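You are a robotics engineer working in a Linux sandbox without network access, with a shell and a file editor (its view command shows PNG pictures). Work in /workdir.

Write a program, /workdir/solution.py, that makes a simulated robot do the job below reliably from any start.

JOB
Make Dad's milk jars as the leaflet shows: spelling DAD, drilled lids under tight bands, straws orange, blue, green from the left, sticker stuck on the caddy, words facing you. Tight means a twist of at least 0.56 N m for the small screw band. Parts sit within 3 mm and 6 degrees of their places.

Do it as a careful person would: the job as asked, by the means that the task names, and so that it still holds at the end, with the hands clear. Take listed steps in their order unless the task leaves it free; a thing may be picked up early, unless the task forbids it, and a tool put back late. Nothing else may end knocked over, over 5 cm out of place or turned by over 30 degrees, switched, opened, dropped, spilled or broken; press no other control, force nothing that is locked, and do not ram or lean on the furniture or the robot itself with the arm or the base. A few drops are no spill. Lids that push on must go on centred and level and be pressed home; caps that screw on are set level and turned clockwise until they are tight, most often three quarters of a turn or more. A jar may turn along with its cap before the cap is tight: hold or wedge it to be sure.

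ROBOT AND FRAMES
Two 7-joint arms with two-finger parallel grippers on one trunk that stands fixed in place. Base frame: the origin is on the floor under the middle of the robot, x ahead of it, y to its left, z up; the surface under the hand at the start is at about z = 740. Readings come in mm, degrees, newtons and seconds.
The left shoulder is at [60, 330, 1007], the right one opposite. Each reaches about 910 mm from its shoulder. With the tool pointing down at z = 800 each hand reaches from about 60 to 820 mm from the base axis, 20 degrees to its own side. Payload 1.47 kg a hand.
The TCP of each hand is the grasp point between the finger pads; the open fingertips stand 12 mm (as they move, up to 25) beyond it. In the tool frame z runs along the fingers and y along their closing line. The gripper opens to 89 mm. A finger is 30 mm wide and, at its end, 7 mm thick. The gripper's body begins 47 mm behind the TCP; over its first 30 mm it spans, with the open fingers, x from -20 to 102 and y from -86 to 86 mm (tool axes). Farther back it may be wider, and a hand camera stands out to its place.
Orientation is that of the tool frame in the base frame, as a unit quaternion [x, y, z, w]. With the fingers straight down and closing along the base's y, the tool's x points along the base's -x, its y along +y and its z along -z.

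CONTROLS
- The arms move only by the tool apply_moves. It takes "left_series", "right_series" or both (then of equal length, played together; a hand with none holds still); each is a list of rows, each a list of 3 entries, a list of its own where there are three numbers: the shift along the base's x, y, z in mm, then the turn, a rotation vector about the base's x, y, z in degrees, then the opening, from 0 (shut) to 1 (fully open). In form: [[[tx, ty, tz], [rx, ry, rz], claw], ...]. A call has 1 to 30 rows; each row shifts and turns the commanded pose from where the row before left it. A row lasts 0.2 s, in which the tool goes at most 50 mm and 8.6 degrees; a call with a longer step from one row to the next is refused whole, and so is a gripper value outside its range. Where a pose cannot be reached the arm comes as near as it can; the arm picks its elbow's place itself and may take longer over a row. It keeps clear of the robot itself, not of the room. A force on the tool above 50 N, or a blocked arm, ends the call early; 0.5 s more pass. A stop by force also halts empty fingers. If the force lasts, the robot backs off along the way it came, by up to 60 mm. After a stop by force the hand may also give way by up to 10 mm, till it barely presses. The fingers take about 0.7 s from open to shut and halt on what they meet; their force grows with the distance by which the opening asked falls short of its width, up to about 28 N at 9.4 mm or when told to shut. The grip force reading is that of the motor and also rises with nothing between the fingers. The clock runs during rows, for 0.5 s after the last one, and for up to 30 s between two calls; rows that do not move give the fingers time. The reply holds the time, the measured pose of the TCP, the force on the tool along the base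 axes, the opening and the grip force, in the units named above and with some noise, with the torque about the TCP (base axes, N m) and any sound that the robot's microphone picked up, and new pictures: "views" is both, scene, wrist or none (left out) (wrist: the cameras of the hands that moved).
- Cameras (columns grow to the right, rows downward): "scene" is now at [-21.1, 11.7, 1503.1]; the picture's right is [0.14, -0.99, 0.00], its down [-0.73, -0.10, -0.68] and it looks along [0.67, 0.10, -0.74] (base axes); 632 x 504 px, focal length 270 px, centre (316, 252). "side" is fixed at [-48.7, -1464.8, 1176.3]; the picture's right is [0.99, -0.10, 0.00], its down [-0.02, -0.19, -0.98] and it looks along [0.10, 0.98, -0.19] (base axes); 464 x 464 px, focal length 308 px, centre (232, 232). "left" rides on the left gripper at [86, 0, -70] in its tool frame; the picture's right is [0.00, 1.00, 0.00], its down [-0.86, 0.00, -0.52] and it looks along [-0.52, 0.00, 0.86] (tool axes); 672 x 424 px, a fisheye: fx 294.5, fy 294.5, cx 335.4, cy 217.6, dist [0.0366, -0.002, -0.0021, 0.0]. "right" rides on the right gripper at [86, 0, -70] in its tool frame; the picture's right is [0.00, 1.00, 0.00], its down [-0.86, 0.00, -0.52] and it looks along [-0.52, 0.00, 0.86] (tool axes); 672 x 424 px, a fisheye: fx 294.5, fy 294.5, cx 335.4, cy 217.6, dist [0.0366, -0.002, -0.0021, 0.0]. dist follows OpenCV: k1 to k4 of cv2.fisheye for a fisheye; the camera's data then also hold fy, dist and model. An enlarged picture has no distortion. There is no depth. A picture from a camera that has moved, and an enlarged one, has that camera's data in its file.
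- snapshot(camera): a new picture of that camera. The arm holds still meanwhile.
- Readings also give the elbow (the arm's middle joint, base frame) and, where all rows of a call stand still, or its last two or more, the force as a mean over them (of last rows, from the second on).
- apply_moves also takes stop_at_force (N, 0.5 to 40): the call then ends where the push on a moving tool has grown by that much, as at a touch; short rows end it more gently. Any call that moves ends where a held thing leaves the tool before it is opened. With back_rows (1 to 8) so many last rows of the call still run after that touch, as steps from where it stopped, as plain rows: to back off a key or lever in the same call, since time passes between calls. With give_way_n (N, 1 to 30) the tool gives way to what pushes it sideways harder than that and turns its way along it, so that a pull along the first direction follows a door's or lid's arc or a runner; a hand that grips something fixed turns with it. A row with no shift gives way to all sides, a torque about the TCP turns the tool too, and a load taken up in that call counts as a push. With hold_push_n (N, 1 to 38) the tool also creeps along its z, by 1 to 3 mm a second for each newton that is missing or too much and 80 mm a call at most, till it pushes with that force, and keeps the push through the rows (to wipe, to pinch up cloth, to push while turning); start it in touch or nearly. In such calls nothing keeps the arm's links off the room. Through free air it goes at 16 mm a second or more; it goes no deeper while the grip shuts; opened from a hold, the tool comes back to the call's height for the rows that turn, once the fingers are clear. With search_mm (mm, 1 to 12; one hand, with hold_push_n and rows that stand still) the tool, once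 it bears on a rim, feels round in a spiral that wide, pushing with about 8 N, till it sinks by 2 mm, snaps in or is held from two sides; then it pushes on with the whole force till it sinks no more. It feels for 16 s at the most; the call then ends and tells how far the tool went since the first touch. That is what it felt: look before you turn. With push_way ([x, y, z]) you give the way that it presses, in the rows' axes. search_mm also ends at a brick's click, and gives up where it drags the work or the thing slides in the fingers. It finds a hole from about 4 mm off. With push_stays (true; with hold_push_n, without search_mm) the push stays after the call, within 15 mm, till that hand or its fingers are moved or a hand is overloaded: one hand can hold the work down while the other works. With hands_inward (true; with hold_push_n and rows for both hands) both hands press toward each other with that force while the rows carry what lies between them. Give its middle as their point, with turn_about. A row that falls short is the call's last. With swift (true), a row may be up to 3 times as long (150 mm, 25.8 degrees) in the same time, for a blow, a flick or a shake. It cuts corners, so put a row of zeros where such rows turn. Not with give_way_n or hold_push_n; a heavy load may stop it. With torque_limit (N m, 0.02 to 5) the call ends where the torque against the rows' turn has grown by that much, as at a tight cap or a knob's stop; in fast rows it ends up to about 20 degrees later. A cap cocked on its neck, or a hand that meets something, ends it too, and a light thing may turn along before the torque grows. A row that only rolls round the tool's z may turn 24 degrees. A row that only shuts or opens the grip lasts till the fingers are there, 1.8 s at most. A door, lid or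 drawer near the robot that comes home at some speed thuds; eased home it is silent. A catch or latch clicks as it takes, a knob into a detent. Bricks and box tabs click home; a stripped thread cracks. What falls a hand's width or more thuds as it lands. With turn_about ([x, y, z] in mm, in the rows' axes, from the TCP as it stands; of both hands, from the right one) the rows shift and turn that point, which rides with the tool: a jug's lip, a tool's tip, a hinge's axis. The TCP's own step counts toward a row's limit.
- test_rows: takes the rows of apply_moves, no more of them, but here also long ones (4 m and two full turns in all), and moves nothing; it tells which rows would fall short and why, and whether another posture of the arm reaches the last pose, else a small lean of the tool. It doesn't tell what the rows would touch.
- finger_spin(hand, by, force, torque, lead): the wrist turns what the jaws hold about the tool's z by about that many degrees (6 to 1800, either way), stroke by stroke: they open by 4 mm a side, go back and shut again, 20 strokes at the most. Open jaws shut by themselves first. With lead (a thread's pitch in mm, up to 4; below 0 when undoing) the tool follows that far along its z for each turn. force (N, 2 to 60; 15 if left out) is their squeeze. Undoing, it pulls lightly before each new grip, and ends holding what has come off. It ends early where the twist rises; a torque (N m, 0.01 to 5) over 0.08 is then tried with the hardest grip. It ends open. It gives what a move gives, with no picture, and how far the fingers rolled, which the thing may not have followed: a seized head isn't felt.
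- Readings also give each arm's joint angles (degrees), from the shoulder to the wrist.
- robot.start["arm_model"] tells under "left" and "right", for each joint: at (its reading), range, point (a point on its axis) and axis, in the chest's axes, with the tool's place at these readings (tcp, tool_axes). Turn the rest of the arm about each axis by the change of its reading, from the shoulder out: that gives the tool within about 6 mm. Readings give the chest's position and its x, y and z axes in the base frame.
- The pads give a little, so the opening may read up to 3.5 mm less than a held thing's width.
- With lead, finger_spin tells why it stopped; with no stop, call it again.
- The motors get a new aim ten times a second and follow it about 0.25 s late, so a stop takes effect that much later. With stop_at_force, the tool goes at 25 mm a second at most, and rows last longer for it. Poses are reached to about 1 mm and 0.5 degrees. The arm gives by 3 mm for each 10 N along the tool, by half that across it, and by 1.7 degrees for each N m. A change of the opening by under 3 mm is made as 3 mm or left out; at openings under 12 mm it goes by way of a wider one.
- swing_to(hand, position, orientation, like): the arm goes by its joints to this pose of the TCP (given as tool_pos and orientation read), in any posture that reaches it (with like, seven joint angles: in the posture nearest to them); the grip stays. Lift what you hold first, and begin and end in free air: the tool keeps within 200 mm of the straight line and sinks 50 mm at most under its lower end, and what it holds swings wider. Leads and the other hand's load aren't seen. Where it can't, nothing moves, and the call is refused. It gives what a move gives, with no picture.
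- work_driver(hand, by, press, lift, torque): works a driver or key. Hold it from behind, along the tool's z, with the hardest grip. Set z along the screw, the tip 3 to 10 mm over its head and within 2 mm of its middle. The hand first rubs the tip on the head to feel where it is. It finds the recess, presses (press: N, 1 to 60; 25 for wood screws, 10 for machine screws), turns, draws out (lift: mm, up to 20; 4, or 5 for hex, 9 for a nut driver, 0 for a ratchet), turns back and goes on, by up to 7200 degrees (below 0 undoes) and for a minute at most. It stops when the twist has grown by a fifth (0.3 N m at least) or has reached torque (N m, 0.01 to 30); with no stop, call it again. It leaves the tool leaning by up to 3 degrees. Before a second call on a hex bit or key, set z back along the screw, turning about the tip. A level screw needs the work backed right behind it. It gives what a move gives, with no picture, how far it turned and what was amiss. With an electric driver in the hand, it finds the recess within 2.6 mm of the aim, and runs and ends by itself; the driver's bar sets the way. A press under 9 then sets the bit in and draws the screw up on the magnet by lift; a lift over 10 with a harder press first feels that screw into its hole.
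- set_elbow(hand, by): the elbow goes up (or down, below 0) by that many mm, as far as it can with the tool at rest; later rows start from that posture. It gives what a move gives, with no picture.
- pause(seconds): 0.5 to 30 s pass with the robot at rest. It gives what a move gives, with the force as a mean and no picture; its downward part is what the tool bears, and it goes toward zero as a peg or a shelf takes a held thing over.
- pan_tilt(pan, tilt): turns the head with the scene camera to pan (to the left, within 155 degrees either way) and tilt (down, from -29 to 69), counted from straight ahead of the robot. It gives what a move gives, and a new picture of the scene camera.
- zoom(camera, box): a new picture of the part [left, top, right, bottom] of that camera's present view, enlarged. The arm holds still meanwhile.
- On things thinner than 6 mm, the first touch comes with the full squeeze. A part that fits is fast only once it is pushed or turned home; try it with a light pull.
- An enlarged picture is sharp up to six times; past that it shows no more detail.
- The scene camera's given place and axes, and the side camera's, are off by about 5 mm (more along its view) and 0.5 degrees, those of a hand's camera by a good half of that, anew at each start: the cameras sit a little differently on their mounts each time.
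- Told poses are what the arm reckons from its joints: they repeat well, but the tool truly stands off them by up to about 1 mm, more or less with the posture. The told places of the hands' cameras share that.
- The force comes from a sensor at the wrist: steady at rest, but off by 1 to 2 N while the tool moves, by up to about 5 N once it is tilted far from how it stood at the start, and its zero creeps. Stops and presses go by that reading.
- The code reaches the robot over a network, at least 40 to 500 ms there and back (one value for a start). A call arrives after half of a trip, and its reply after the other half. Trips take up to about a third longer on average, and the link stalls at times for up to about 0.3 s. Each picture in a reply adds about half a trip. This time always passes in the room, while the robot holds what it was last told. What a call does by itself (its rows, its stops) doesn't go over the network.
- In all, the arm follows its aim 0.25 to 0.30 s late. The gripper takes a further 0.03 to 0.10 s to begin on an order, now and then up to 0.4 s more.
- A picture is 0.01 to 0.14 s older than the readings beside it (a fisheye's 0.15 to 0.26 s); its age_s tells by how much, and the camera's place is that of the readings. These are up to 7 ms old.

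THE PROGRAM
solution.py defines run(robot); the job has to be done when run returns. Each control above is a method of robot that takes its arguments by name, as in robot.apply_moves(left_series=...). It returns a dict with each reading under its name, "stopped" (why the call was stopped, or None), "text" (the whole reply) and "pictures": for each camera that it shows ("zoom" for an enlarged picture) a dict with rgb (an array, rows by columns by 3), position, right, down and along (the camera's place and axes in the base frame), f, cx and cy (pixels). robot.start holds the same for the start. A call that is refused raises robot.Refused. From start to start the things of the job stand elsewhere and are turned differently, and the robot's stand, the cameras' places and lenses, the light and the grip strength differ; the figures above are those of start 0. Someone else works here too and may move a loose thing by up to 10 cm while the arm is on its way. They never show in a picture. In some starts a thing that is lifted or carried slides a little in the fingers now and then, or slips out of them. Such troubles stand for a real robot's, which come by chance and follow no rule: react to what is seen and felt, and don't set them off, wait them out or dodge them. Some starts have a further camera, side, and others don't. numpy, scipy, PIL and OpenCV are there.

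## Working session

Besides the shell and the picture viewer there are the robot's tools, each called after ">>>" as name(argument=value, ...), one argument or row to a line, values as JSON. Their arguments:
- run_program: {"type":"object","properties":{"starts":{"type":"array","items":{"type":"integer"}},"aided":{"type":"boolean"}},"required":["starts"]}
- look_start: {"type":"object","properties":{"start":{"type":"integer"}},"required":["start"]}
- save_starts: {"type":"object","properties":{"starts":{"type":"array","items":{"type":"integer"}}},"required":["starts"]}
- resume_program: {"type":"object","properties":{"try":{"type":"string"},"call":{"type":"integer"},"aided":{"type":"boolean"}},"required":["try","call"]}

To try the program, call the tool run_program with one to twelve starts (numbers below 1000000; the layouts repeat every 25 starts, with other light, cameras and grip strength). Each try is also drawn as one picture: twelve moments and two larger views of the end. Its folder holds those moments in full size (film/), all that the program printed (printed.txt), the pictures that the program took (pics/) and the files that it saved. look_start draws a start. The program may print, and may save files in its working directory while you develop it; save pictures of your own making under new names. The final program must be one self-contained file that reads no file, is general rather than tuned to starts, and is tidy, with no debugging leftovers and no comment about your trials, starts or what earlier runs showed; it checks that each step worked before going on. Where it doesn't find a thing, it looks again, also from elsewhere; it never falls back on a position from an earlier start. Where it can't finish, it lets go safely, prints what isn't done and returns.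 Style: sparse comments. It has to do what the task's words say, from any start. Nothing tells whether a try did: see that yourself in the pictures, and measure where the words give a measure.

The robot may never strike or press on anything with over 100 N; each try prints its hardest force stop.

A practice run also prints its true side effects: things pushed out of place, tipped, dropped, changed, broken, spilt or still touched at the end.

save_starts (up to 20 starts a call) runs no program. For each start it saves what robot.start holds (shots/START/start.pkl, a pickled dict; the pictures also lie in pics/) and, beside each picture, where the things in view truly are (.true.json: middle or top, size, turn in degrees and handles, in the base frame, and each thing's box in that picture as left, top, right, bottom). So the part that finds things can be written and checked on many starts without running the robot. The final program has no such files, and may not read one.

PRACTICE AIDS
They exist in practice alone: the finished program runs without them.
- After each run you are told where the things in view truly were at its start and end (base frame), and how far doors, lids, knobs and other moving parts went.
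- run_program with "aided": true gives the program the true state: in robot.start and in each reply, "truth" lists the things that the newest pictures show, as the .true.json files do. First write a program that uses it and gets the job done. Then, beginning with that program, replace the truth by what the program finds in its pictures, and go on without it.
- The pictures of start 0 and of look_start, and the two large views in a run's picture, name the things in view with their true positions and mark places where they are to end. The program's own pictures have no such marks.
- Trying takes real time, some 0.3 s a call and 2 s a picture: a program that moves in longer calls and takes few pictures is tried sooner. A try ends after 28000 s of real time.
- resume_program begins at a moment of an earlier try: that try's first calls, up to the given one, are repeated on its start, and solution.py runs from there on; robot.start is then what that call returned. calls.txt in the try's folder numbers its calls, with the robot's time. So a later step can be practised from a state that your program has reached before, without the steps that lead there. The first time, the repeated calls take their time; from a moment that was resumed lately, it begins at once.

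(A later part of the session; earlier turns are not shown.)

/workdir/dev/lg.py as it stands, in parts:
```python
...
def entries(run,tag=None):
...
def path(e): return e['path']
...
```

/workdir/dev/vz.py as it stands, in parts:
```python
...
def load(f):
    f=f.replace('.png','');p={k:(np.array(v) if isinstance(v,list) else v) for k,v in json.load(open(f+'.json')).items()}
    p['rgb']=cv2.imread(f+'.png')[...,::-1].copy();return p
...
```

```bash
cd /workdir; cat dev/a1.py; cat dev/lg.py; ls runs
```

```text
def run(robot):
    link=Link(robot);L=Arm(link,'left');R=Arm(link,'right');MULTI=os.getcwd().endswith(('start2','start6'))
    def look(a,tag,p=None,r=None):
        Dev.tag=tag;return a.look(None if p is None else np.array(p,float),r)
    known=[]
    def world(tag):
        Dev.tag='world';link.picture('scene')
        for t in Dev.truth:
            if 'yaw' not in t or 'leaflet' in t['name'] or 'board' in t['name']: continue
            if not any(k['name']==t['name'] and np.linalg.norm(np.array(k['centre'])-t['centre'])<3 and abs(wrap(k['yaw']-t['yaw']))<8 for k in known):
                known.append(t)
                if tag!='first': say('  NEW',tag,t['name'],ts(t))
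    def held(a,name,tag):
        t=T(name,a.pos,70)
        t=sorted(t,key=lambda t:np.linalg.norm(a.pos-t['centre']))
        if not t: say(tag,'NOT SEEN gap',a.gap);return None
        t=t[0];say(tag,'in hand',(a.rot.T@(t['centre']-a.pos)).round(1),'yaw',round(wrap(t['yaw']-a.heading)),'tilt',t['tilt'],'gap',a.gap,a.read('gripper_force'))
        return t
    def xy(t): return np.array(t['centre'],float)
    known+=[t for t in robot.start['truth'] if 'yaw' in t]
    L.park();R.park();Dev.tag='head';H=Head(link);world('first')
    for y in(330,0,-330): look(H,'survey',[630,y,780],260)
    world('parked');allt=list(Dev.truth)
    jars=T('mason');lids=T('lid');lids=[t for t in lids if 'drilled' in t['name']];bands=T('band');st=T('sticker')[0];straws=T('straw')
    ymid=(xy(lids[1])[1]+xy(jars[1])[1])/2
    for a in(L,R):
        a.move([440,300*a.sign,1000],down(90*a.sign),gap=FULL_GAP);look(a,'fingers',a.pos+a.rot@[0,0,5],75);look(a,'fingers_whole')
    L.park()
    # caddy
    for tr in range(3):
        world('caddy0');c=T('caddy')[0];yaw=c['yaw']
        if abs(wrap(yaw+90))<3 and apart(xy(c),[440,ymid])<10: break
        for k in range(3):
            yaw=c['yaw'];g=xy(c)+34*way(yaw-90);hf=90 if abs(wrap(yaw+180-R.bearing(g)))<150 else -90
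            hp=yaw+90+hf
            R.move(R.within_reach(at(g+30*way(hp),900)),down(hp),gap=82);look(R,'caddy');look(R,'caddy',at(xy(c),774),135)
            c2=T('caddy')[0]
            if apart(xy(c2),xy(c))<3: break
            c=c2;say('MOVED caddy',ts(c))
        R.settle(at(g,815),down(hp),1);look(R,'caddy_low');say(ts(T('caddy')[0]))
        if R.move(at(g,778),stop_at_force=6): sh(R,'HIT');R.move(at(g,900));continue
        R.grip(0);sh(R,'caddy');R.move(at(g,798),step=10)
        e=np.array([406,ymid,798.])
        try:
            R.move(e,step=30);R.move(e,down(hf));look(R,'caddy_held');held(R,'caddy','caddy')
        except Trouble as x: say('TROUBLE',x);world('drop')
        R.move(at(e,770),stop_at_force=5);sh(R,'down');R.grip(82);R.move(at(e,900))
    R.move([440,ymid-50,930],down(90),gap=FULL_GAP);look(R,'caddy_placed');look(R,'caddy_placed',[440,ymid,774],135)
    c=T('caddy')[0];C=xy(c);cy=c['yaw']+90;say('caddy',ts(c))
    def on(u,v,z): return at(C+u*way(cy+90)+v*way(cy),z)
    # sticker
    world('st0');st=T('sticker')[0];S=at(xy(st),786.5);sy=st['yaw']+90
    R.swing(at(S-[80,0,0],930),-90)
    if MULTI:
        for dp,hd in[([0,0,50],-90),([0,0,50],0),([0,0,50],90),([0,-70,90],90),([-70,0,90],0),([0,70,90],-90),([0,0,140],-90)]:
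            R.settle(S+dp,down(hd));look(R,'multi',S,60)
        R.move(at(S-[80,0,0],930),down(-90))
    RS=leaning(sy,68,-90)
    R.move(S+[-70,40,90],RS,gap=24);look(R,'sticker');look(R,'sticker',S,60);world('st1');st=T('sticker')[0];S=at(xy(st),786.5)
    RL=leaning(sy-65,35,0);pl=at(S+7*way(sy)+72*way(sy+90),746)-RL[:,2]*24.3
    R.move(S+[-90,0,40])
    L.move([450,S[1]+330,950],down(-65),gap=0);L.move(pl+[0,0,80],RL);L.settle(pl+[0,0,14],RL,1)
    L.move(pl-[0,0,5],stop_at_force=4);sh(L,'tray');L.shift(rows=5,hold_push_n=18,push_way=(-.35*way(L.bearing(L.pos))-UP).tolist(),push_stays=True);sh(L,'tray')
    R.move(S+[-75,10,55]);look(R,'sticker2',S,60);look(L,'sticker_left');world('st2');st=T('sticker')[0];S=at(xy(st),786.5);say('sticker',ts(st))
    p=at(S-7.5*way(sy),787.5)-RS[:,2]*24.5
    R.settle(p-20*way(sy),RS);R.move(p,stop_at_force=5);sh(R,'pinch');R.grip(0);sh(R,'pinch')
    R.shift([0,0,14],rows=7);R.shift([0,0,26],rows=5);sh(R,'peeled');look(L,'sticker_held_left');look(R,'sticker_held_right');world('st3');s=held(R,'sticker','sticker')
    off=R.pos-xy(s)
    L.move(L.pos+[0,0,100]);L.move([450,max(ymid+200,L.pos[1]),950],down(-60))
    RS=leaning(cy,68,-90);tg=on(0,-34+1.3,781)
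    R.move(tg+off+[0,0,50],RS,step=25);R.settle(tg+off+[0,0,4],RS)
    L.move(on(150,0,930),down(90));L.move(on(-40,-20,890));look(L,'lay');look(L,'lay',tg,65);held(R,'sticker','sticker');look(H,'lay_head',tg,70);s=held(R,'sticker','sticker')
    off=R.pos-xy(s) if np.linalg.norm(R.pos-xy(s)-off)>2 else off
    R.settle(tg+off,RS);sh(R,'lay')
    RL=leaning(cy,-10,90);pl=on(0,-20,774)-RL[:,2]*24.3
    L.move(pl+[0,0,40],RL);L.settle(pl+[0,0,14],RL);look(L,'pin',tg,65);L.move(pl-[0,0,3],stop_at_force=2);sh(L,'pin')
    L.shift(rows=3,hold_push_n=8,push_way=[0,0,-1],push_stays=True);R.grip(6);R.shift(-21*way(cy),rows=7);sh(R,'out')
    R.move(R.pos+[-10,-120,120]);R.park()
    L.move(pl+[0,0,20]);L.move(on(0,-34,815),down(90))
    for u in(0,28,-28):
        L.move(on(u,-34,806));L.move(on(u,-34,790),stop_at_force=3);L.shift(rows=8,hold_push_n=25);L.move(on(u,-34,806))
    L.move(on(-30,-20,890),gap=FULL_GAP);look(L,'stuck',tg,65);say('sticker',ts(T('sticker')[0]),'want',on(0,-34,774),cy-90)
    if MULTI:
        S=on(0,-34,774)
        for dp,hd in[([0,0,50],90),([0,0,50],0),([0,0,50],-90),([0,70,90],-90),([-70,0,90],0),([0,-70,90],90),([0,0,140],90)]:
            L.settle(S+dp,down(hd));look(L,'multi',S,60)
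    L.move(on(50,0,930),down(90));look(L,'caddy_placed');look(L,'caddy_placed',on(0,0,774),135)
    # jars
    L.swing(np.array([540,ymid+270,990.]),135);look(L,'jars');world('j0');jars=sorted(T('mason'),key=lambda t:t['centre'][1])
    for i,(j,u) in enumerate(zip(jars,(0,-74,74))):
      for tr in range(3):
        J=xy(j);n=j['yaw']-90
        for hd in([150] if i<2 else[135,45,-45,-135]):
            L.move(at(J+30*way(n if i<2 else hd),875),down(hd),gap=FULL_GAP);look(L,'jar%d'%i,at(J,800),65)
        t=T('mason',J,130)
        if not t or apart(xy(t[0]),J)>3:
            world('MOVED jar');j=[t for t in T('mason') if all(apart(xy(t),xy(o))>5 for o in jars if o is not j) and t['centre'][2]<797][0];jars[i]=j;continue
        hf=90 if abs(wrap(n-90))<155 else -90;hp=n-hf
        L.settle(at(J,875),down(hp),gap=70);look(L,'jar_over',at(J,800),65);t=T('mason',J,130)
        if not t or apart(xy(t[0]),J)>3:
            world('MOVED jar late');j=[t for t in T('mason') if all(apart(xy(t),xy(o))>5 for o in jars if o is not j) and t['centre'][2]<797][0];jars[i]=j;continue
        z0=j['foot_top_z'][0]
        if L.move(at(J,z0+70),stop_at_force=5): sh(L,'HIT');world('hit');return
        L.grip(0);sh(L,'jar')
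        try:
            L.move(at(J,856),step=15);look(L,'jar_held',at(J,840),65);held(L,'mason','jar')
            L.move([455,min(J[1],ymid+260),856],step=20);L.move(None,down(hf+cy))
            world('jar carried');c=T('caddy')[0];C=xy(c);cy=c['yaw']+90
            L.move(at(L.pos,856 if u==0 else 856))
            P=on(u,26,856)
            if u<=0 and i>0: L.move(on(160,-50,856),step=20);L.move(on(u,-50,856),step=20)
            L.settle(P,down(hf+cy),step=20)
        except Trouble as x: say('TROUBLE',x);world('drop');return
        look(L,'pocket');look(L,'pocket',on(u,0,774),110);look(H,'pocket_head',on(u,0,790),70);t=held(L,'mason','jar')
        if t is None or L.gap<40: world('drop');return
        d=at(xy(t)-L.pos,0)
        if np.linalg.norm(d)>1.5: L.settle(P-d,down(hf+cy))
        L.move(at(L.pos,810),stop_at_force=4);sh(L,'in')
        if L.pos[2]>830: L.shift(rows=5,hold_push_n=6,search_mm=5);sh(L,'search');L.move(at(L.pos,810),stop_at_force=4);sh(L,'in')
        L.grip(70);L.move(at(L.pos,885));world('jar in');break
    L.park();look(H,'jars_done',on(0,0,800),140);jars=T('mason')
    # lids
    R.swing(np.array([590,ymid-290,960.]),90);R.grip(FULL_GAP);look(R,'tray');lids=[t for t in T('drilled')];bands=T('band')
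    def fetch(name,t,gap,z):
        for tr in range(3):
            X=xy(t);R.move(R.within_reach(at(X,880)),down(90),gap=gap);R.settle(R.within_reach(at(X,810)),down(90));look(R,name,at(X,760),42);o=T(name,X,130)
            if o and apart(xy(o[0]),X)<3: break
            world('MOVED '+name);t=T(name,X,130)[0]
        if R.move(at(X,z),stop_at_force=5): sh(R,'HIT');world('hit')
        R.grip(0);sh(R,name);R.move(at(X,800),step=10);look(R,name+'_held',R.pos-[0,0,20],42);held(R,name,name)
        R.move(R.within_reach(at(X-[40,0,0],890)),step=25)
    for j,t in zip(jars[::-1],lids[::-1]):
        J=xy(j);R.move(at(J,900),down(90),gap=FULL_GAP);look(R,'mouth',at(J,847),45)
        try:
            fetch('drilled',t,64,779);R.move(at(J,890),step=30);R.settle(at(J,878),down(90))
        except Trouble as x: say('TROUBLE',x);world('drop');return
        look(R,'lid_over',at(J,850),42);o=held(R,'drilled','lid')
        if o is None or R.gap<40: world('drop');return
        d=at(xy(o)-R.pos,0)
        if np.linalg.norm(d)>1.5: R.settle(at(J,878)-d,down(90))
        R.move(at(R.pos,860),stop_at_force=2);sh(R,'lid on');R.grip(64);R.move(at(J,890));look(R,'lid_on',at(J,849),42);say(ts(T('drilled',J)[0]),'jar',ts(T('mason',J)[0]))
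    R.park();world('lids')
    c=T('caddy')[0];C=xy(c);cy=c['yaw']+90;jars=T('mason')
    RL=leaning(cy-85,55,90);pl=on(101,-48,774)-RL[:,2]*24.3+[0,0,6]
    L.move(pl+[0,150,130],down(5),gap=0);L.move(pl+[0,100,80],RL);L.settle(pl+[0,0,12],RL,1);L.move(pl-[0,0,12],stop_at_force=2)
    L.shift(rows=8,hold_push_n=15,push_way=(-.25*way(L.bearing(L.pos))-UP).tolist(),push_stays=True);sh(L,'hold');look(L,'holding')
    for j,t in zip(jars[::-1],bands[::-1]):
        J=xy(j)
        try:
            R.swing(np.array([590,ymid-290,940.]),90)
            fetch('band',t,68,771.5);R.move(at(J,895),step=30);R.settle(at(J,881),down(90))
        except Trouble as x: say('TROUBLE',x);world('drop');return
        look(R,'band_over',at(J,855),42);o=held(R,'band','band')
        if o is None or R.gap<40: world('drop');return
        J=xy(T('drilled',J)[0]);d=at(xy(o)-R.pos,0)
        P=at(J,878)-(d if np.linalg.norm(d)>1.5 else 0)
        for k in range(7):
            R.settle(P,down(90),.4);R.move(at(P,860),stop_at_force=3);sh(R,'band touch')
            if R.pos[2]<870: break
            R.shift(rows=3);t0=R.read('torque');R.shift([0,0,-1.5],rows=1);R.shift(rows=3);t1=R.read('torque')-t0;sh(R,'  pushed');look(R,'band_rim',at(J,855),42)
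            e=np.array([-t1[1],t1[0],0]);say('  contact dir',e,ts(T('band',J)[0]),ts(T('drilled',J)[0]));P=at(R.pos,878)+.8*e/np.linalg.norm(e)
            R.move(at(R.pos,878))
        r=link.call('finger_spin',hand='right',by=720,force=20,torque=.8,lead=4);say(r['text'].split('\n')[-3:]);R.grip(0);tq=[]
        for k in range(8):
            R.shift(turn=-2);tq.append(float(R.read('torque')[2]))
            if tq[-1]>.45: break
        say(tq);R.move(None,down(R.heading+6));R.grip(66);R.move(at(J,900));look(R,'band_on',at(J,850),42);say(ts(T('band',J)[0]),'jar',ts(T('mason',J)[0]))
    R.park();L.move(L.pos+[0,10,25]);L.move(L.pos+[0,120,100]);L.park();world('bands');look(H,'bands_done',on(0,0,800),140);jars=T('mason');straws=T('straw')
    # straws
    L.swing(np.array([620,ymid+340,990.]),135);L.grip(FULL_GAP);look(L,'straws')
    RT=leaning(-45,15,180)
    for j,t in zip(jars[::-1],[straws[0],straws[2],straws[1]]):
        J=xy(j);X=xy(t)
        try:
            L.move(at(X-[50,0,0],960),RT,gap=30);L.settle(at(X,912)-24.5*RT[:,2],RT);look(L,'straw',at(X,860),70);o=T('straw',X,130)
            if not o or apart(xy(o[0]),X)>3: world('MOVED straw');return
            p=at(X,880)-24.5*RT[:,2]
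            L.move(p,stop_at_force=3);L.grip(0);sh(L,'straw');L.move(p+[0,0,45],step=10);L.move(p+[-80,0,110],step=25)
            off=p-at(X,750)
            L.move(at(J,870)+off,step=30);L.settle(at(J,858)+off,RT)
        except Trouble as x: say('TROUBLE',x);world('drop');return
        look(L,'straw_over',at(J,855),35);look(H,'straw_head',at(J,870),60);o=held(L,'straw','straw')
        if o is None or L.gap<4: world('drop');return
        hit=L.move(at(J,835)+off,stop_at_force=1.5);sh(L,'hole')
        if hit: L.shift(rows=5,hold_push_n=2,search_mm=4);sh(L,'search')
        L.move(at(L.pos,745+off[2]),stop_at_force=1.5);sh(L,'bottom');L.grip(30);L.move(L.pos+[0,0,50]);look(L,'straw_in',at(J,870),60);say([ts(t) for t in T('straw',J)])
    L.park();world('end');look(H,'done',on(0,0,820),150)
import json,glob,sys,os,cv2,numpy as np
np.set_printoptions(precision=2,suppress=True,linewidth=200)
def entries(run,tag=None):
    out=[]
    if not run.startswith('/'): run='/workdir/runs/'+run
    L=[json.loads(l) for l in open(run+'/log.jsonl')]
    F=sorted([f[:-5] for f in glob.glob(run+'/pics/*.json') if 'true' not in f],key=lambda f:int(os.path.basename(f).split('_')[0]))[-len(L):]
    for e,f in zip(L,F):
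        assert f.endswith(e['name']),(f,e['n'])
        e['path']=f
        if tag is None or e['tag']==tag or (tag.endswith('*') and e['tag'].startswith(tag[:-1])):
            e['run']=run;out.append(e)
    return out
def path(e): return e['path']
def pic(e):
    f=path(e);p=json.load(open(f+'.json'));p['rgb']=cv2.imread(f+'.png')[...,::-1].copy();return p
def tile(ims,out,cols=3,w=None):
    if w: ims=[cv2.resize(i,None,fx=w/i.shape[1],fy=w/i.shape[1],interpolation=cv2.INTER_AREA) for i in ims]
    H=max(i.shape[0] for i in ims);W=max(i.shape[1] for i in ims);rows=(len(ims)+cols-1)//cols
    o=np.zeros((rows*H,cols*W,3),np.uint8)
    for k,i in enumerate(ims): o[k//cols*H:k//cols*H+i.shape[0],k%cols*W:k%cols*W+i.shape[1]]=i[...,::-1] if i.ndim==3 else i[...,None]
    cv2.imwrite(out,o)
if __name__=='__main__':
    run=sys.argv[1];ims=[]
    for t in sys.argv[4:]:
        sel=None
        if ':' in t: t,sel=t.split(':');sel=[int(x) for x in sel.split(',')]
        E=entries(run,t)
        for e in (E if sel is None else [E[i] for i in sel]):
            im=pic(e)['rgb'];im=(255*(im/255.)**.75).astype(np.uint8);cv2.putText(im,'%d %s'%(e['n'],e['tag']),(5,20),0,.7,(255,255,0),2);ims.append(im)
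    tile(ims,'/workdir/pics/m.png',int(sys.argv[2]),int(sys.argv[3]))
003_start0
004_start3
005_start0
006_start0
007_start0
008_start0
009_start0
010_start0
011_start0
012_start0
013_start0
014_start0
015_start0
016_start0
017_start0
018_start0
019_start0
020_start1
021_start10
021_start6
022_start10
022_start6
```

```bash
cd /workdir; cat runs/022_start10/printed.txt | head -60; sed -n 55,110p runs/022_start10/calls.txt | cut -c1-220
```

```text
#22 32s [579.0, 67.0] yaw 25 tilt 0 z [740.0, 774.0]
#24 36s caddy right [593.1  36.2 778.6] hd 25.0 F [-0.4  0.6  0.8] T [0.06 0.07 0.28] gap 64.0 27.5 q [  9  54  37  78 -35  59  28]
#28 54s caddy in hand [  0.2 -34.3  21.5] yaw 0 tilt 0 gap 64.0 27.9
#29 57s down right [405.7  67.8 778.6] hd -89.8 F [-0.4 -0.2 -5.1] T [0.03 0.08 0.  ] gap 64.0 27.6 q [ 27  29  23 114 -17  40 150]
#32 61s   NEW caddy0 oak jar caddy [440.0, 68.0] yaw -90 tilt 0 z [740.0, 774.0]
#36 69s caddy [440.0, 68.0] yaw -90 tilt 0 z [740.0, 774.0]
#47 96s tray left [ 571.3 -124.2  774.6] hd -64.8 F [-0.4  0.2  0.7] T [ 0.02 -0.01  0.05] gap 0.0 22.7 q [ 19  46  25 103  12   3 -45]
#48 112s tray left [ 571.1 -124.   774.4] hd -65.2 F [-2.4  1.2 19.1] T [0.01 0.03 0.08] gap 0.0 21.7 q [ 18  46  26 104  12   1 -45]
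#52 127s sticker [570.0, -211.0] yaw -90 tilt 0 z [786.0, 787.0]
#56 167s pinch right [ 539.7 -211.   796.9] hd -90.1 F [ 2.3  3.8 -1.2] T [-0.23 -0.05 -0.52] gap 24.4 0.1 q [-97 -72 126 151  15 -62 154]
#57 178s pinch right [ 540.4 -211.2  800.3] hd -90.1 F [3.1 3.8 3.3] T [-0.24 -0.3  -0.5 ] gap 1.6 24.5 q [-97 -72 126 152  15 -62 154]
#59 227s peeled right [ 539.5 -210.8  836.4] hd -90.1 F [ 2.5  3.6 -1.4] T [-0.22 -0.07 -0.49] gap 0.5 23.6 q [-94 -64 120 155   9 -60 151]
#62 236s   NEW st3 speech bubble sticker [571.0, -211.0] yaw -90 tilt 22 z [817.0, 832.0]
#62 236s sticker in hand [ 0.2 -0.3 33.9] yaw 0 tilt 22 gap 0.5 23.6
#72 294s sticker in hand [ 0.2 -0.5 33.8] yaw 2 tilt 22 gap 0.5 23.6
#73 295s sticker in hand [ 0.2 -0.5 33.8] yaw 2 tilt 22 gap 0.5 23.6
#77 303s lay right [375.6  68.2 793.4] hd -90.3 F [1.9 3.7 1.7] T [-0.24 -0.09 -0.47] gap 0.5 23.5 q [-67 -63 147 110 112 -42  69]
#82 317s pin left [424.8  68.  801.1] hd 90.1 F [-0.2  0.2  1.2] T [ 0.01 -0.07 -0.01] gap 0.0 22.4 q [ -7  22  42 124 -12  48 133]
#85 328s out right [354.6  68.6 792.9] hd -90.3 F [ 2.8  3.6 -1.2] T [-0.22 -0.01 -0.48] gap 6.5 0.1 q [-66 -62 148 111 114 -44  68]
#107 383s sticker [402.0, 68.0] yaw -84 tilt 0 z [774.0, 775.0] want [406.  68. 774.] -90.0
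#113 389s   NEW j0 speech bubble sticker [402.0, 68.0] yaw -84 tilt 0 z [774.0, 775.0]
#119 402s jar left [603.9 267.8 816.4] hd 89.4 F [-0.2 -0.1  0.3] T [ 0.06 -0.11  0.  ] gap 54.3 27.4 q [-18  28  27 109 -17  47 107]
#121 407s jar in hand [ 1.   0.3 22.6] yaw 180 tilt 0 gap 54.3 27.8
#124 415s   NEW jar carried small mason jar [456.0, 269.0] yaw -91 tilt 0 z [785.0, 880.0]
#133 435s jar in hand [ 0.3  0.9 22.6] yaw 179 tilt 0 gap 54.3 28.3
#134 441s in left [465.5  67.4 822.3] hd 89.8 F [ 0.1  0.  -1.9] T [0.02 0.   0.  ] gap 54.3 27.1 q [ -6  19  40 124 -19  43 136]
#137 445s   NEW jar in small mason jar [466.0, 68.0] yaw -90 tilt 0 z [752.0, 847.0]
#143 460s jar left [591.3 362.5 816.5] hd 89.0 F [-0.4  0.1  0.6] T [ 0.   -0.05  0.  ] gap 54.3 27.9 q [-30  26  29 112 -17  46  98]
#145 464s jar in hand [-0.4 -0.3 23.7] yaw -180 tilt 0 gap 54.3 27.6
#148 473s   NEW jar carried small mason jar [455.0, 327.0] yaw -90 tilt 0 z [785.0, 880.0]
#156 497s jar in hand [-1.2 -0.2 22.9] yaw -180 tilt 0 gap 54.3 28.5
#157 504s in left [466.   -5.9 822.4] hd 90.0 F [-0.1  0.3 -1.8] T [-0.04 -0.02  0.  ] gap 54.3 28.1 q [ -4  31  47 113 -30  50 150]
#160 507s   NEW jar in small mason jar [466.0, -7.0] yaw -90 tilt 0 z [752.0, 847.0]
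#174 540s jar left [583.5 454.4 815.7] hd -101.1 F [0.2 0.3 0.3] T [-0.05 -0.04  0.01] gap 54.3 28.2 q [-69  49  67 108 -52  61 -82]
#176 545s jar in hand [-0.1 -0.6 22.1] yaw -180 tilt 0 gap 54.3 28.2
#186 585s jar in hand [ 0.   0.3 21.9] yaw -180 tilt 1 gap 54.3 27.8
#187 590s in left [465.8 142.4 821.4] hd 89.9 F [-0.4  0.  -2. ] T [ 0.01 -0.06  0.  ] gap 54.3 27.8 q [-108  -13  133  132   15   40  104]
#190 594s   NEW jar in small mason jar [466.0, 142.0] yaw -90 tilt 0 z [752.0, 847.0]
#206 623s drilled right [ 660.4 -135.2  779.2] hd 90.1 F [-0.2 -0.3 -0.1] T [ 0.04 -0.02  0.  ] gap 46.8 27.2 q [ 12  44   8  85  -7  51 -68]
#208 628s drilled in hand [ 0.1 -0.3 19.7] yaw 180 tilt 0 gap 46.8 27.5
#214 650s lid in hand [-0.3 -0.2 19.2] yaw 180 tilt 0 gap 46.8 28.3
#215 653s lid on right [466.6 142.6 867.9] hd 90.1 F [-0.2  0.2 -0.5] T [-0.04 -0.03  0.  ] gap 46.8 27.9 q [ 38  36  14  84 -10  61 -35]
#218 657s [467.0, 142.0] yaw -90 tilt 0 z [846.0, 849.0] jar [466.0, 142.0] yaw -90 tilt 0 z [752.0, 847.0]
#229 674s drilled right [ 660.5 -227.   779.3] hd 90.2 F [-0.2 -0.1 -0.4] T [ 0.01 -0.03 -0.01] gap 46.8 28.6 q [  5  40   6  92  -5  48 -77]
#231 679s drilled in hand [-1.4  0.4 19.9] yaw 180 tilt 0 gap 46.8 27.9
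#239 701s lid in hand [-1.4  0.2 20.9] yaw 180 tilt 0 gap 46.8 27.7
#240 705s lid on right [466.2  68.7 867.6] hd 90.2 F [ 0.2  0.  -0.3] T [-0.01  0.03  0.  ] gap 46.8 27.9 q [ 31  25  16 101  -8  55 -40]
#243 709s [466.0, 68.0] yaw -90 tilt 0 z [846.0, 849.0] jar [466.0, 68.0] yaw -90 tilt 0 z [752.0, 847.0]
#254 725s drilled right [ 661.  -318.5  778.7] hd 89.8 F [-0.2  0.  -0.3] T [-0.01 -0.02  0.  ] gap 46.8 27.4 q [ -2  38   4  95  -3  47 -87]
#256 729s drilled in hand [-0.1  0.1 19.5] yaw -180 tilt 1 gap 46.8 28.0
#264 751s lid in hand [ 0.4 -0.5 19.6] yaw -180 tilt 1 gap 46.8 27.7
#265 757s lid on right [466.2  -6.  866.3] hd 90.0 F [ 0.2  0.  -0.3] T [-0.01  0.04 -0.01] gap 46.8 28.3 q [ 22  17  18 114  -7  50 -46]
#268 762s [466.0, -6.0] yaw -90 tilt 0 z [846.0, 849.0] jar [466.0, -7.0] yaw -90 tilt 0 z [752.0, 847.0]
#270 766s   NEW lids small drilled lid [467.0, 142.0] yaw -90 tilt 0 z [846.0, 849.0]
#270 766s   NEW lids small drilled lid [466.0, 68.0] yaw -90 tilt 0 z [846.0, 849.0]
#270 766s   NEW lids small drilled lid [466.0, -6.0] yaw -90 tilt 0 z [846.0, 849.0]
#276 787s hold left [390.4 190.2 792.2] hd 5.0 F [-1.9  2.8 16.3] T [-0.08  0.06  0.06] gap 0.0 15.1 q [ 10  10 -14 151  79  60 -68]
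#287 836s band right [ 748.1 -134.9  771.2] hd 90.0 F [ 0.1  0.1 -0.3] T [-0.03  0.02  0.  ] gap 51.2 27.6 q [ 15  68   2  42  -2  69 -74]
#289 844s band in hand [-0.4  0.  16.5] yaw -180 tilt 0 gap 51.2 27.9
#293 877s band in hand [-0.   0.5 16.9] yaw 180 tilt 0 gap 51.2 27.6
55 81.0 s apply_moves
56 82.5 s apply_moves
57 83.5 s apply_moves
58 85.6 s apply_moves
59 87.3 s apply_moves
60 87.4 s snapshot
61 87.6 s snapshot
62 87.9 s snapshot
63 89.6 s apply_moves
64 90.4 s apply_moves
65 94.1 s apply_moves
66 99.2 s apply_moves
67 100.3 s apply_moves
68 101.1 s apply_moves
69 107.6 s apply_moves
70 109.8 s apply_moves
71 110.0 s snapshot
72 110.2 s zoom
73 110.5 s zoom
74 111.4 s apply_moves
75 112.3 s apply_moves
76 113.1 s apply_moves
77 114.0 s apply_moves
78 115.3 s apply_moves
79 116.1 s apply_moves
80 117.0 s apply_moves
81 117.2 s zoom
82 118.7 s apply_moves
83 120.0 s apply_moves
84 121.4 s apply_moves
85 123.4 s apply_moves
86 125.3 s apply_moves
87 128.7 s swing_to
88 129.6 s apply_moves
89 130.4 s apply_moves
90 131.5 s apply_moves
91 132.4 s apply_moves
92 133.7 s apply_moves
93 136.0 s apply_moves
94 136.9 s apply_moves
95 137.7 s apply_moves
96 138.6 s apply_moves
97 139.9 s apply_moves
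98 142.2 s apply_moves
99 143.0 s apply_moves
100 143.9 s apply_moves
101 145.0 s apply_moves
102 146.3 s apply_moves
103 148.5 s apply_moves
104 149.4 s apply_moves
105 150.3 s apply_moves
106 151.7 s apply_moves
107 151.8 s zoom
108 153.4 s apply_moves
109 153.5 s snapshot
110 153.8 s zoom
```

View /workdir/start0/pics/000_scene.png

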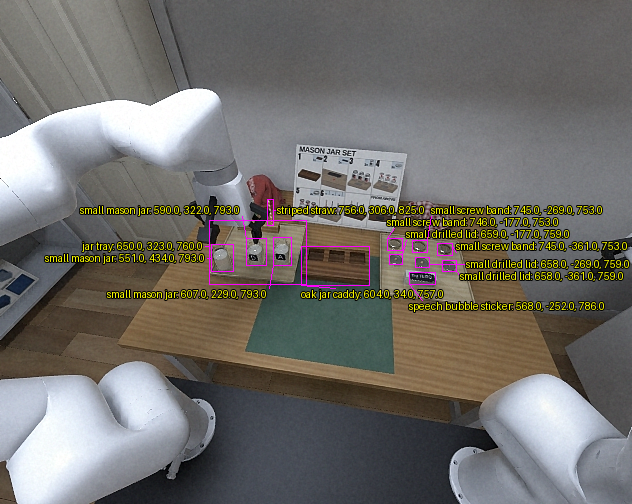

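```bash
cd /workdir; python3 dev/lg.py 022_start10 3 520 caddy_placed:1 sticker2 sticker_held_left lay:1 pin stuck; python3 - <<'E'
import sys;sys.path.insert(0,'dev')
from lg import *
e=entries('022_start10','stuck')[0]
for t in e['truth']: print(t)
E
```

```text
{'name': 'oak jar caddy', 'centre': [440.0, 68.0, 757.0], 'size': [230.0, 132.0, 34.0], 'yaw': -90.0, 'tilt': 0, 'foot_top_z': [740.0, 774.0]}
{'name': 'small mason jar', 'centre': [592.0, 362.0, 793.0], 'size': [54.0, 54.0, 95.0], 'yaw': -91.0, 'tilt': 0, 'foot_top_z': [746.0, 841.0]}
{'name': 'small drilled lid', 'centre': [661.0, -135.0, 759.0], 'size': [47.0, 47.0, 3.0], 'yaw': -90.0, 'tilt': 0, 'foot_top_z': [758.0, 761.0]}
{'name': 'small mason jar', 'centre': [604.0, 268.0, 793.0], 'size': [54.0, 54.0, 95.0], 'yaw': -91.0, 'tilt': 0, 'foot_top_z': [746.0, 841.0]}
{'name': 'small drilled lid', 'centre': [661.0, -227.0, 759.0], 'size': [47.0, 47.0, 3.0], 'yaw': -90.0, 'tilt': 0, 'foot_top_z': [758.0, 761.0]}
{'name': 'small mason jar', 'centre': [584.0, 454.0, 793.0], 'size': [54.0, 54.0, 95.0], 'yaw': 79.0, 'tilt': 0, 'foot_top_z': [746.0, 841.0]}
{'name': 'small drilled lid', 'centre': [661.0, -319.0, 759.0], 'size': [47.0, 47.0, 3.0], 'yaw': -90.0, 'tilt': 0, 'foot_top_z': [758.0, 761.0]}
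{'name': 'speech bubble sticker', 'centre': [402.0, 68.0, 774.0], 'size': [84.0, 38.0, 0.0], 'yaw': -84.0, 'tilt': 0, 'foot_top_z': [774.0, 775.0]}
{'name': 'small screw band', 'centre': [748.0, -135.0, 753.0], 'size': [51.0, 51.0, 14.0], 'yaw': -90.0, 'tilt': 0, 'foot_top_z': [746.0, 760.0]}
{'name': 'small screw band', 'centre': [748.0, -319.0, 753.0], 'size': [51.0, 51.0, 14.0], 'yaw': -90.0, 'tilt': 0, 'foot_top_z': [746.0, 760.0]}
{'name': 'small screw band', 'centre': [748.0, -227.0, 753.0], 'size': [51.0, 51.0, 14.0], 'yaw': -90.0, 'tilt': 0, 'foot_top_z': [746.0, 760.0]}
{'name': 'lid tray', 'centre': [656.0, -230.0, 763.0], 'size': [300.0, 290.0, 46.0], 'yaw': -90.0, 'tilt': 0, 'foot_top_z': [740.0, 786.0]}
{'name': 'jar tray', 'centre': [652.0, 360.0, 760.0], 'size': [300.0, 290.0, 40.0], 'yaw': -91.0, 'tilt': 0, 'foot_top_z': [740.0, 780.0]}
```

View /workdir/pics/m.png

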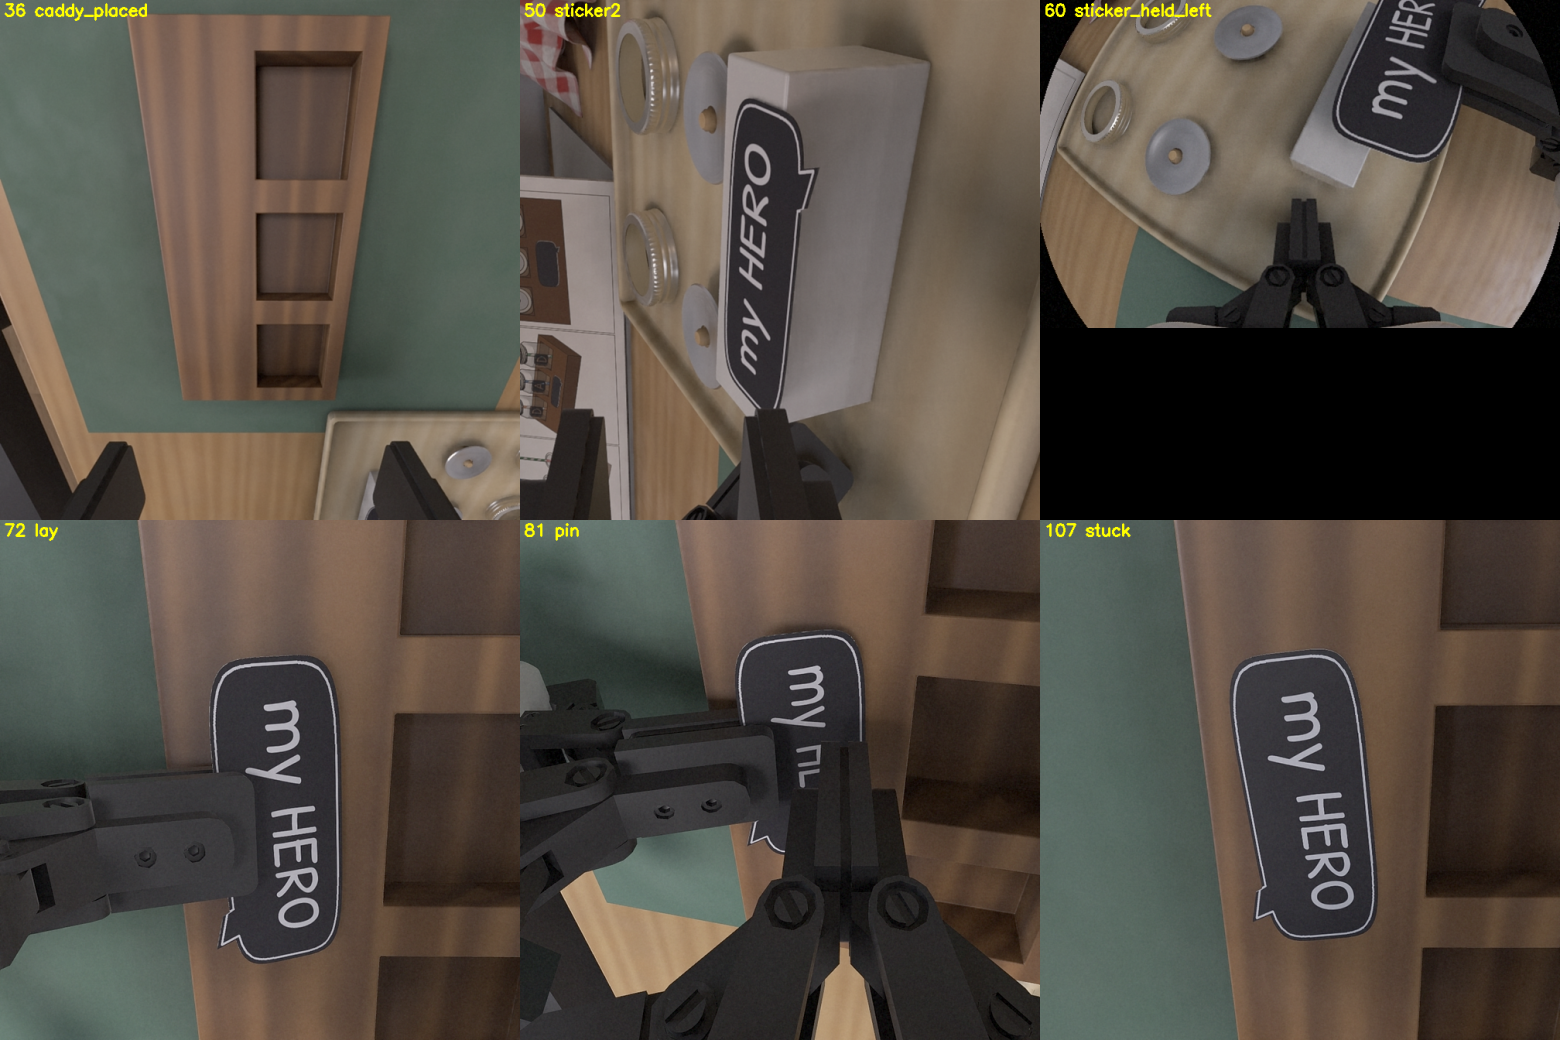

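```bash
cd /workdir; ls runs/022_start10 runs/022_start10/film; ls pics | head -80; ls start0 start0/pics; python3 - <<'E'
import json
d=json.load(open('/workdir/shots/0/pics/000_scene.true.json')) if __import__('os').path.exists('/workdir/shots/0/pics/000_scene.true.json') else None
print(d)
E
ls shots/0 shots/0/*
```

```text
runs/022_start10:
calls.txt
film
film.png
log.jsonl
pics
printed.txt
solution.py

runs/022_start10/film:
00_0s.png
01_18s.png
02_60s.png
03_88s.png
04_129s.png
05_186s.png
06_245s.png
07_354s.png
08_412s.png
09_534s.png
10_652s.png
11_713s.png
a.png
b.png
leaf.png
m.png
m0.png
m1.png
m2.png
truth.txt
start0:
pics

start0/pics:
000_left.json
000_left.png
000_right.json
000_right.png
000_scene.json
000_scene.png
000_side.json
000_side.png
{'time_s': 0.0, 'things': [{'name': 'oak jar caddy', 'centre': [604.0, 34.0, 757.0], 'size': [230.0, 132.0, 34.0], 'yaw': -88.0, 'tilt': 0, 'foot_top_z': [740.0, 774.0], 'box': [301, 246, 369, 285]}, {'name': 'small mason jar', 'centre': [590.0, 322.0, 793.0], 'size': [54.0, 54.0, 95.0], 'yaw': -89.0, 'tilt': 0, 'foot_top_z': [746.0, 841.0], 'box': [246, 238, 266, 265]}, {'name': 'small drilled lid', 'centre': [659.0, -177.0, 759.0], 'size': [47.0, 47.0, 3.0], 'yaw': -90.0, 'tilt': 0, 'foot_top_z': [758.0, 761.0], 'box': [389, 254, 402, 264]}, {'name': 'striped straw', 'centre': [756.0, 306.0, 825.0], 'size': [7.0, 7.0, 150.0], 'yaw': -89.0, 'tilt': 0, 'foot_top_z': [750.0, 900.0], 'box': [267, 199, 273, 225]}, {'name': 'small mason jar', 'centre': [607.0, 229.0, 793.0], 'size': [54.0, 54.0, 95.0], 'yaw': -89.0, 'tilt': 0, 'foot_top_z': [746.0, 841.0], 'box': [273, 237, 291, 265]}, {'name': 'small drilled lid', 'centre': [658.0, -269.0, 759.0], 'size': [47.0, 47.0, 3.0], 'yaw': -90.0, 'tilt': 0, 'foot_top_z': [758.0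, 761.0], 'box': [415, 257, 429, 267]}, {'name': 'striped straw', 'centre': [753.0, 426.0, 825.0], 'size': [7.0, 7.0, 150.0], 'yaw': -89.0, 'tilt': 0, 'foot_top_z': [750.0, 900.0]}, {'name': 'small mason jar', 'centre': [551.0, 434.0, 793.0], 'size': [54.0, 54.0, 95.0], 'yaw': 120.0, 'tilt': 0, 'foot_top_z': [746.0, 841.0], 'box': [211, 244, 233, 271]}, {'name': 'small drilled lid', 'centre': [658.0, -361.0, 759.0], 'size': [47.0, 47.0, 3.0], 'yaw': -90.0, 'tilt': 0, 'foot_top_z': [758.0, 761.0], 'box': [442, 260, 456, 271]}, {'name': 'striped straw', 'centre': [754.0, 366.0, 825.0], 'size': [7.0, 7.0, 150.0], 'yaw': -89.0, 'tilt': 0, 'foot_top_z': [750.0, 900.0]}, {'name': 'speech bubble sticker', 'centre': [568.0, -252.0, 786.0], 'size': [84.0, 38.0, 0.0], 'yaw': -90.0, 'tilt': 0, 'foot_top_z': [786.0, 787.0], 'box': [409, 272, 435, 284]}, {'name': 'small screw band', 'centre': [746.0, -177.0, 753.0], 'size': [51.0, 51.0, 14.0], 'yaw': -90.0, 'tilt': 0, 'foot_top_z': [746.0, 760.0], 'box': [387, 238, 402, 250]}, {'name': 'small screw band', 'centre': [745.0, -361.0, 753.0], 'size': [51.0, 51.0, 14.0], 'yaw': -90.0, 'tilt': 0, 'foot_top_z': [746.0, 760.0], 'box': [437, 243, 452, 255]}, {'name': 'small screw band', 'centre': [745.0, -269.0, 753.0], 'size': [51.0, 51.0, 14.0], 'yaw': -90.0, 'tilt': 0, 'foot_top_z': [746.0, 760.0], 'box': [412, 240, 427, 252]}, {'name': 'jar tray', 'centre': [650.0, 323.0, 760.0], 'size': [300.0, 290.0, 40.0], 'yaw': -89.0, 'tilt': 0, 'foot_top_z': [740.0, 780.0], 'box': [209, 220, 306, 284]}]}
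shots/0/start.pkl

shots/0:
pics
start.pkl

shots/0/pics:
000_left.json
000_left.png
000_left.true.json
000_right.json
000_right.png
000_right.true.json
000_scene.json
000_scene.png
000_scene.true.json
000_side.json
000_side.png
000_side.true.json
```

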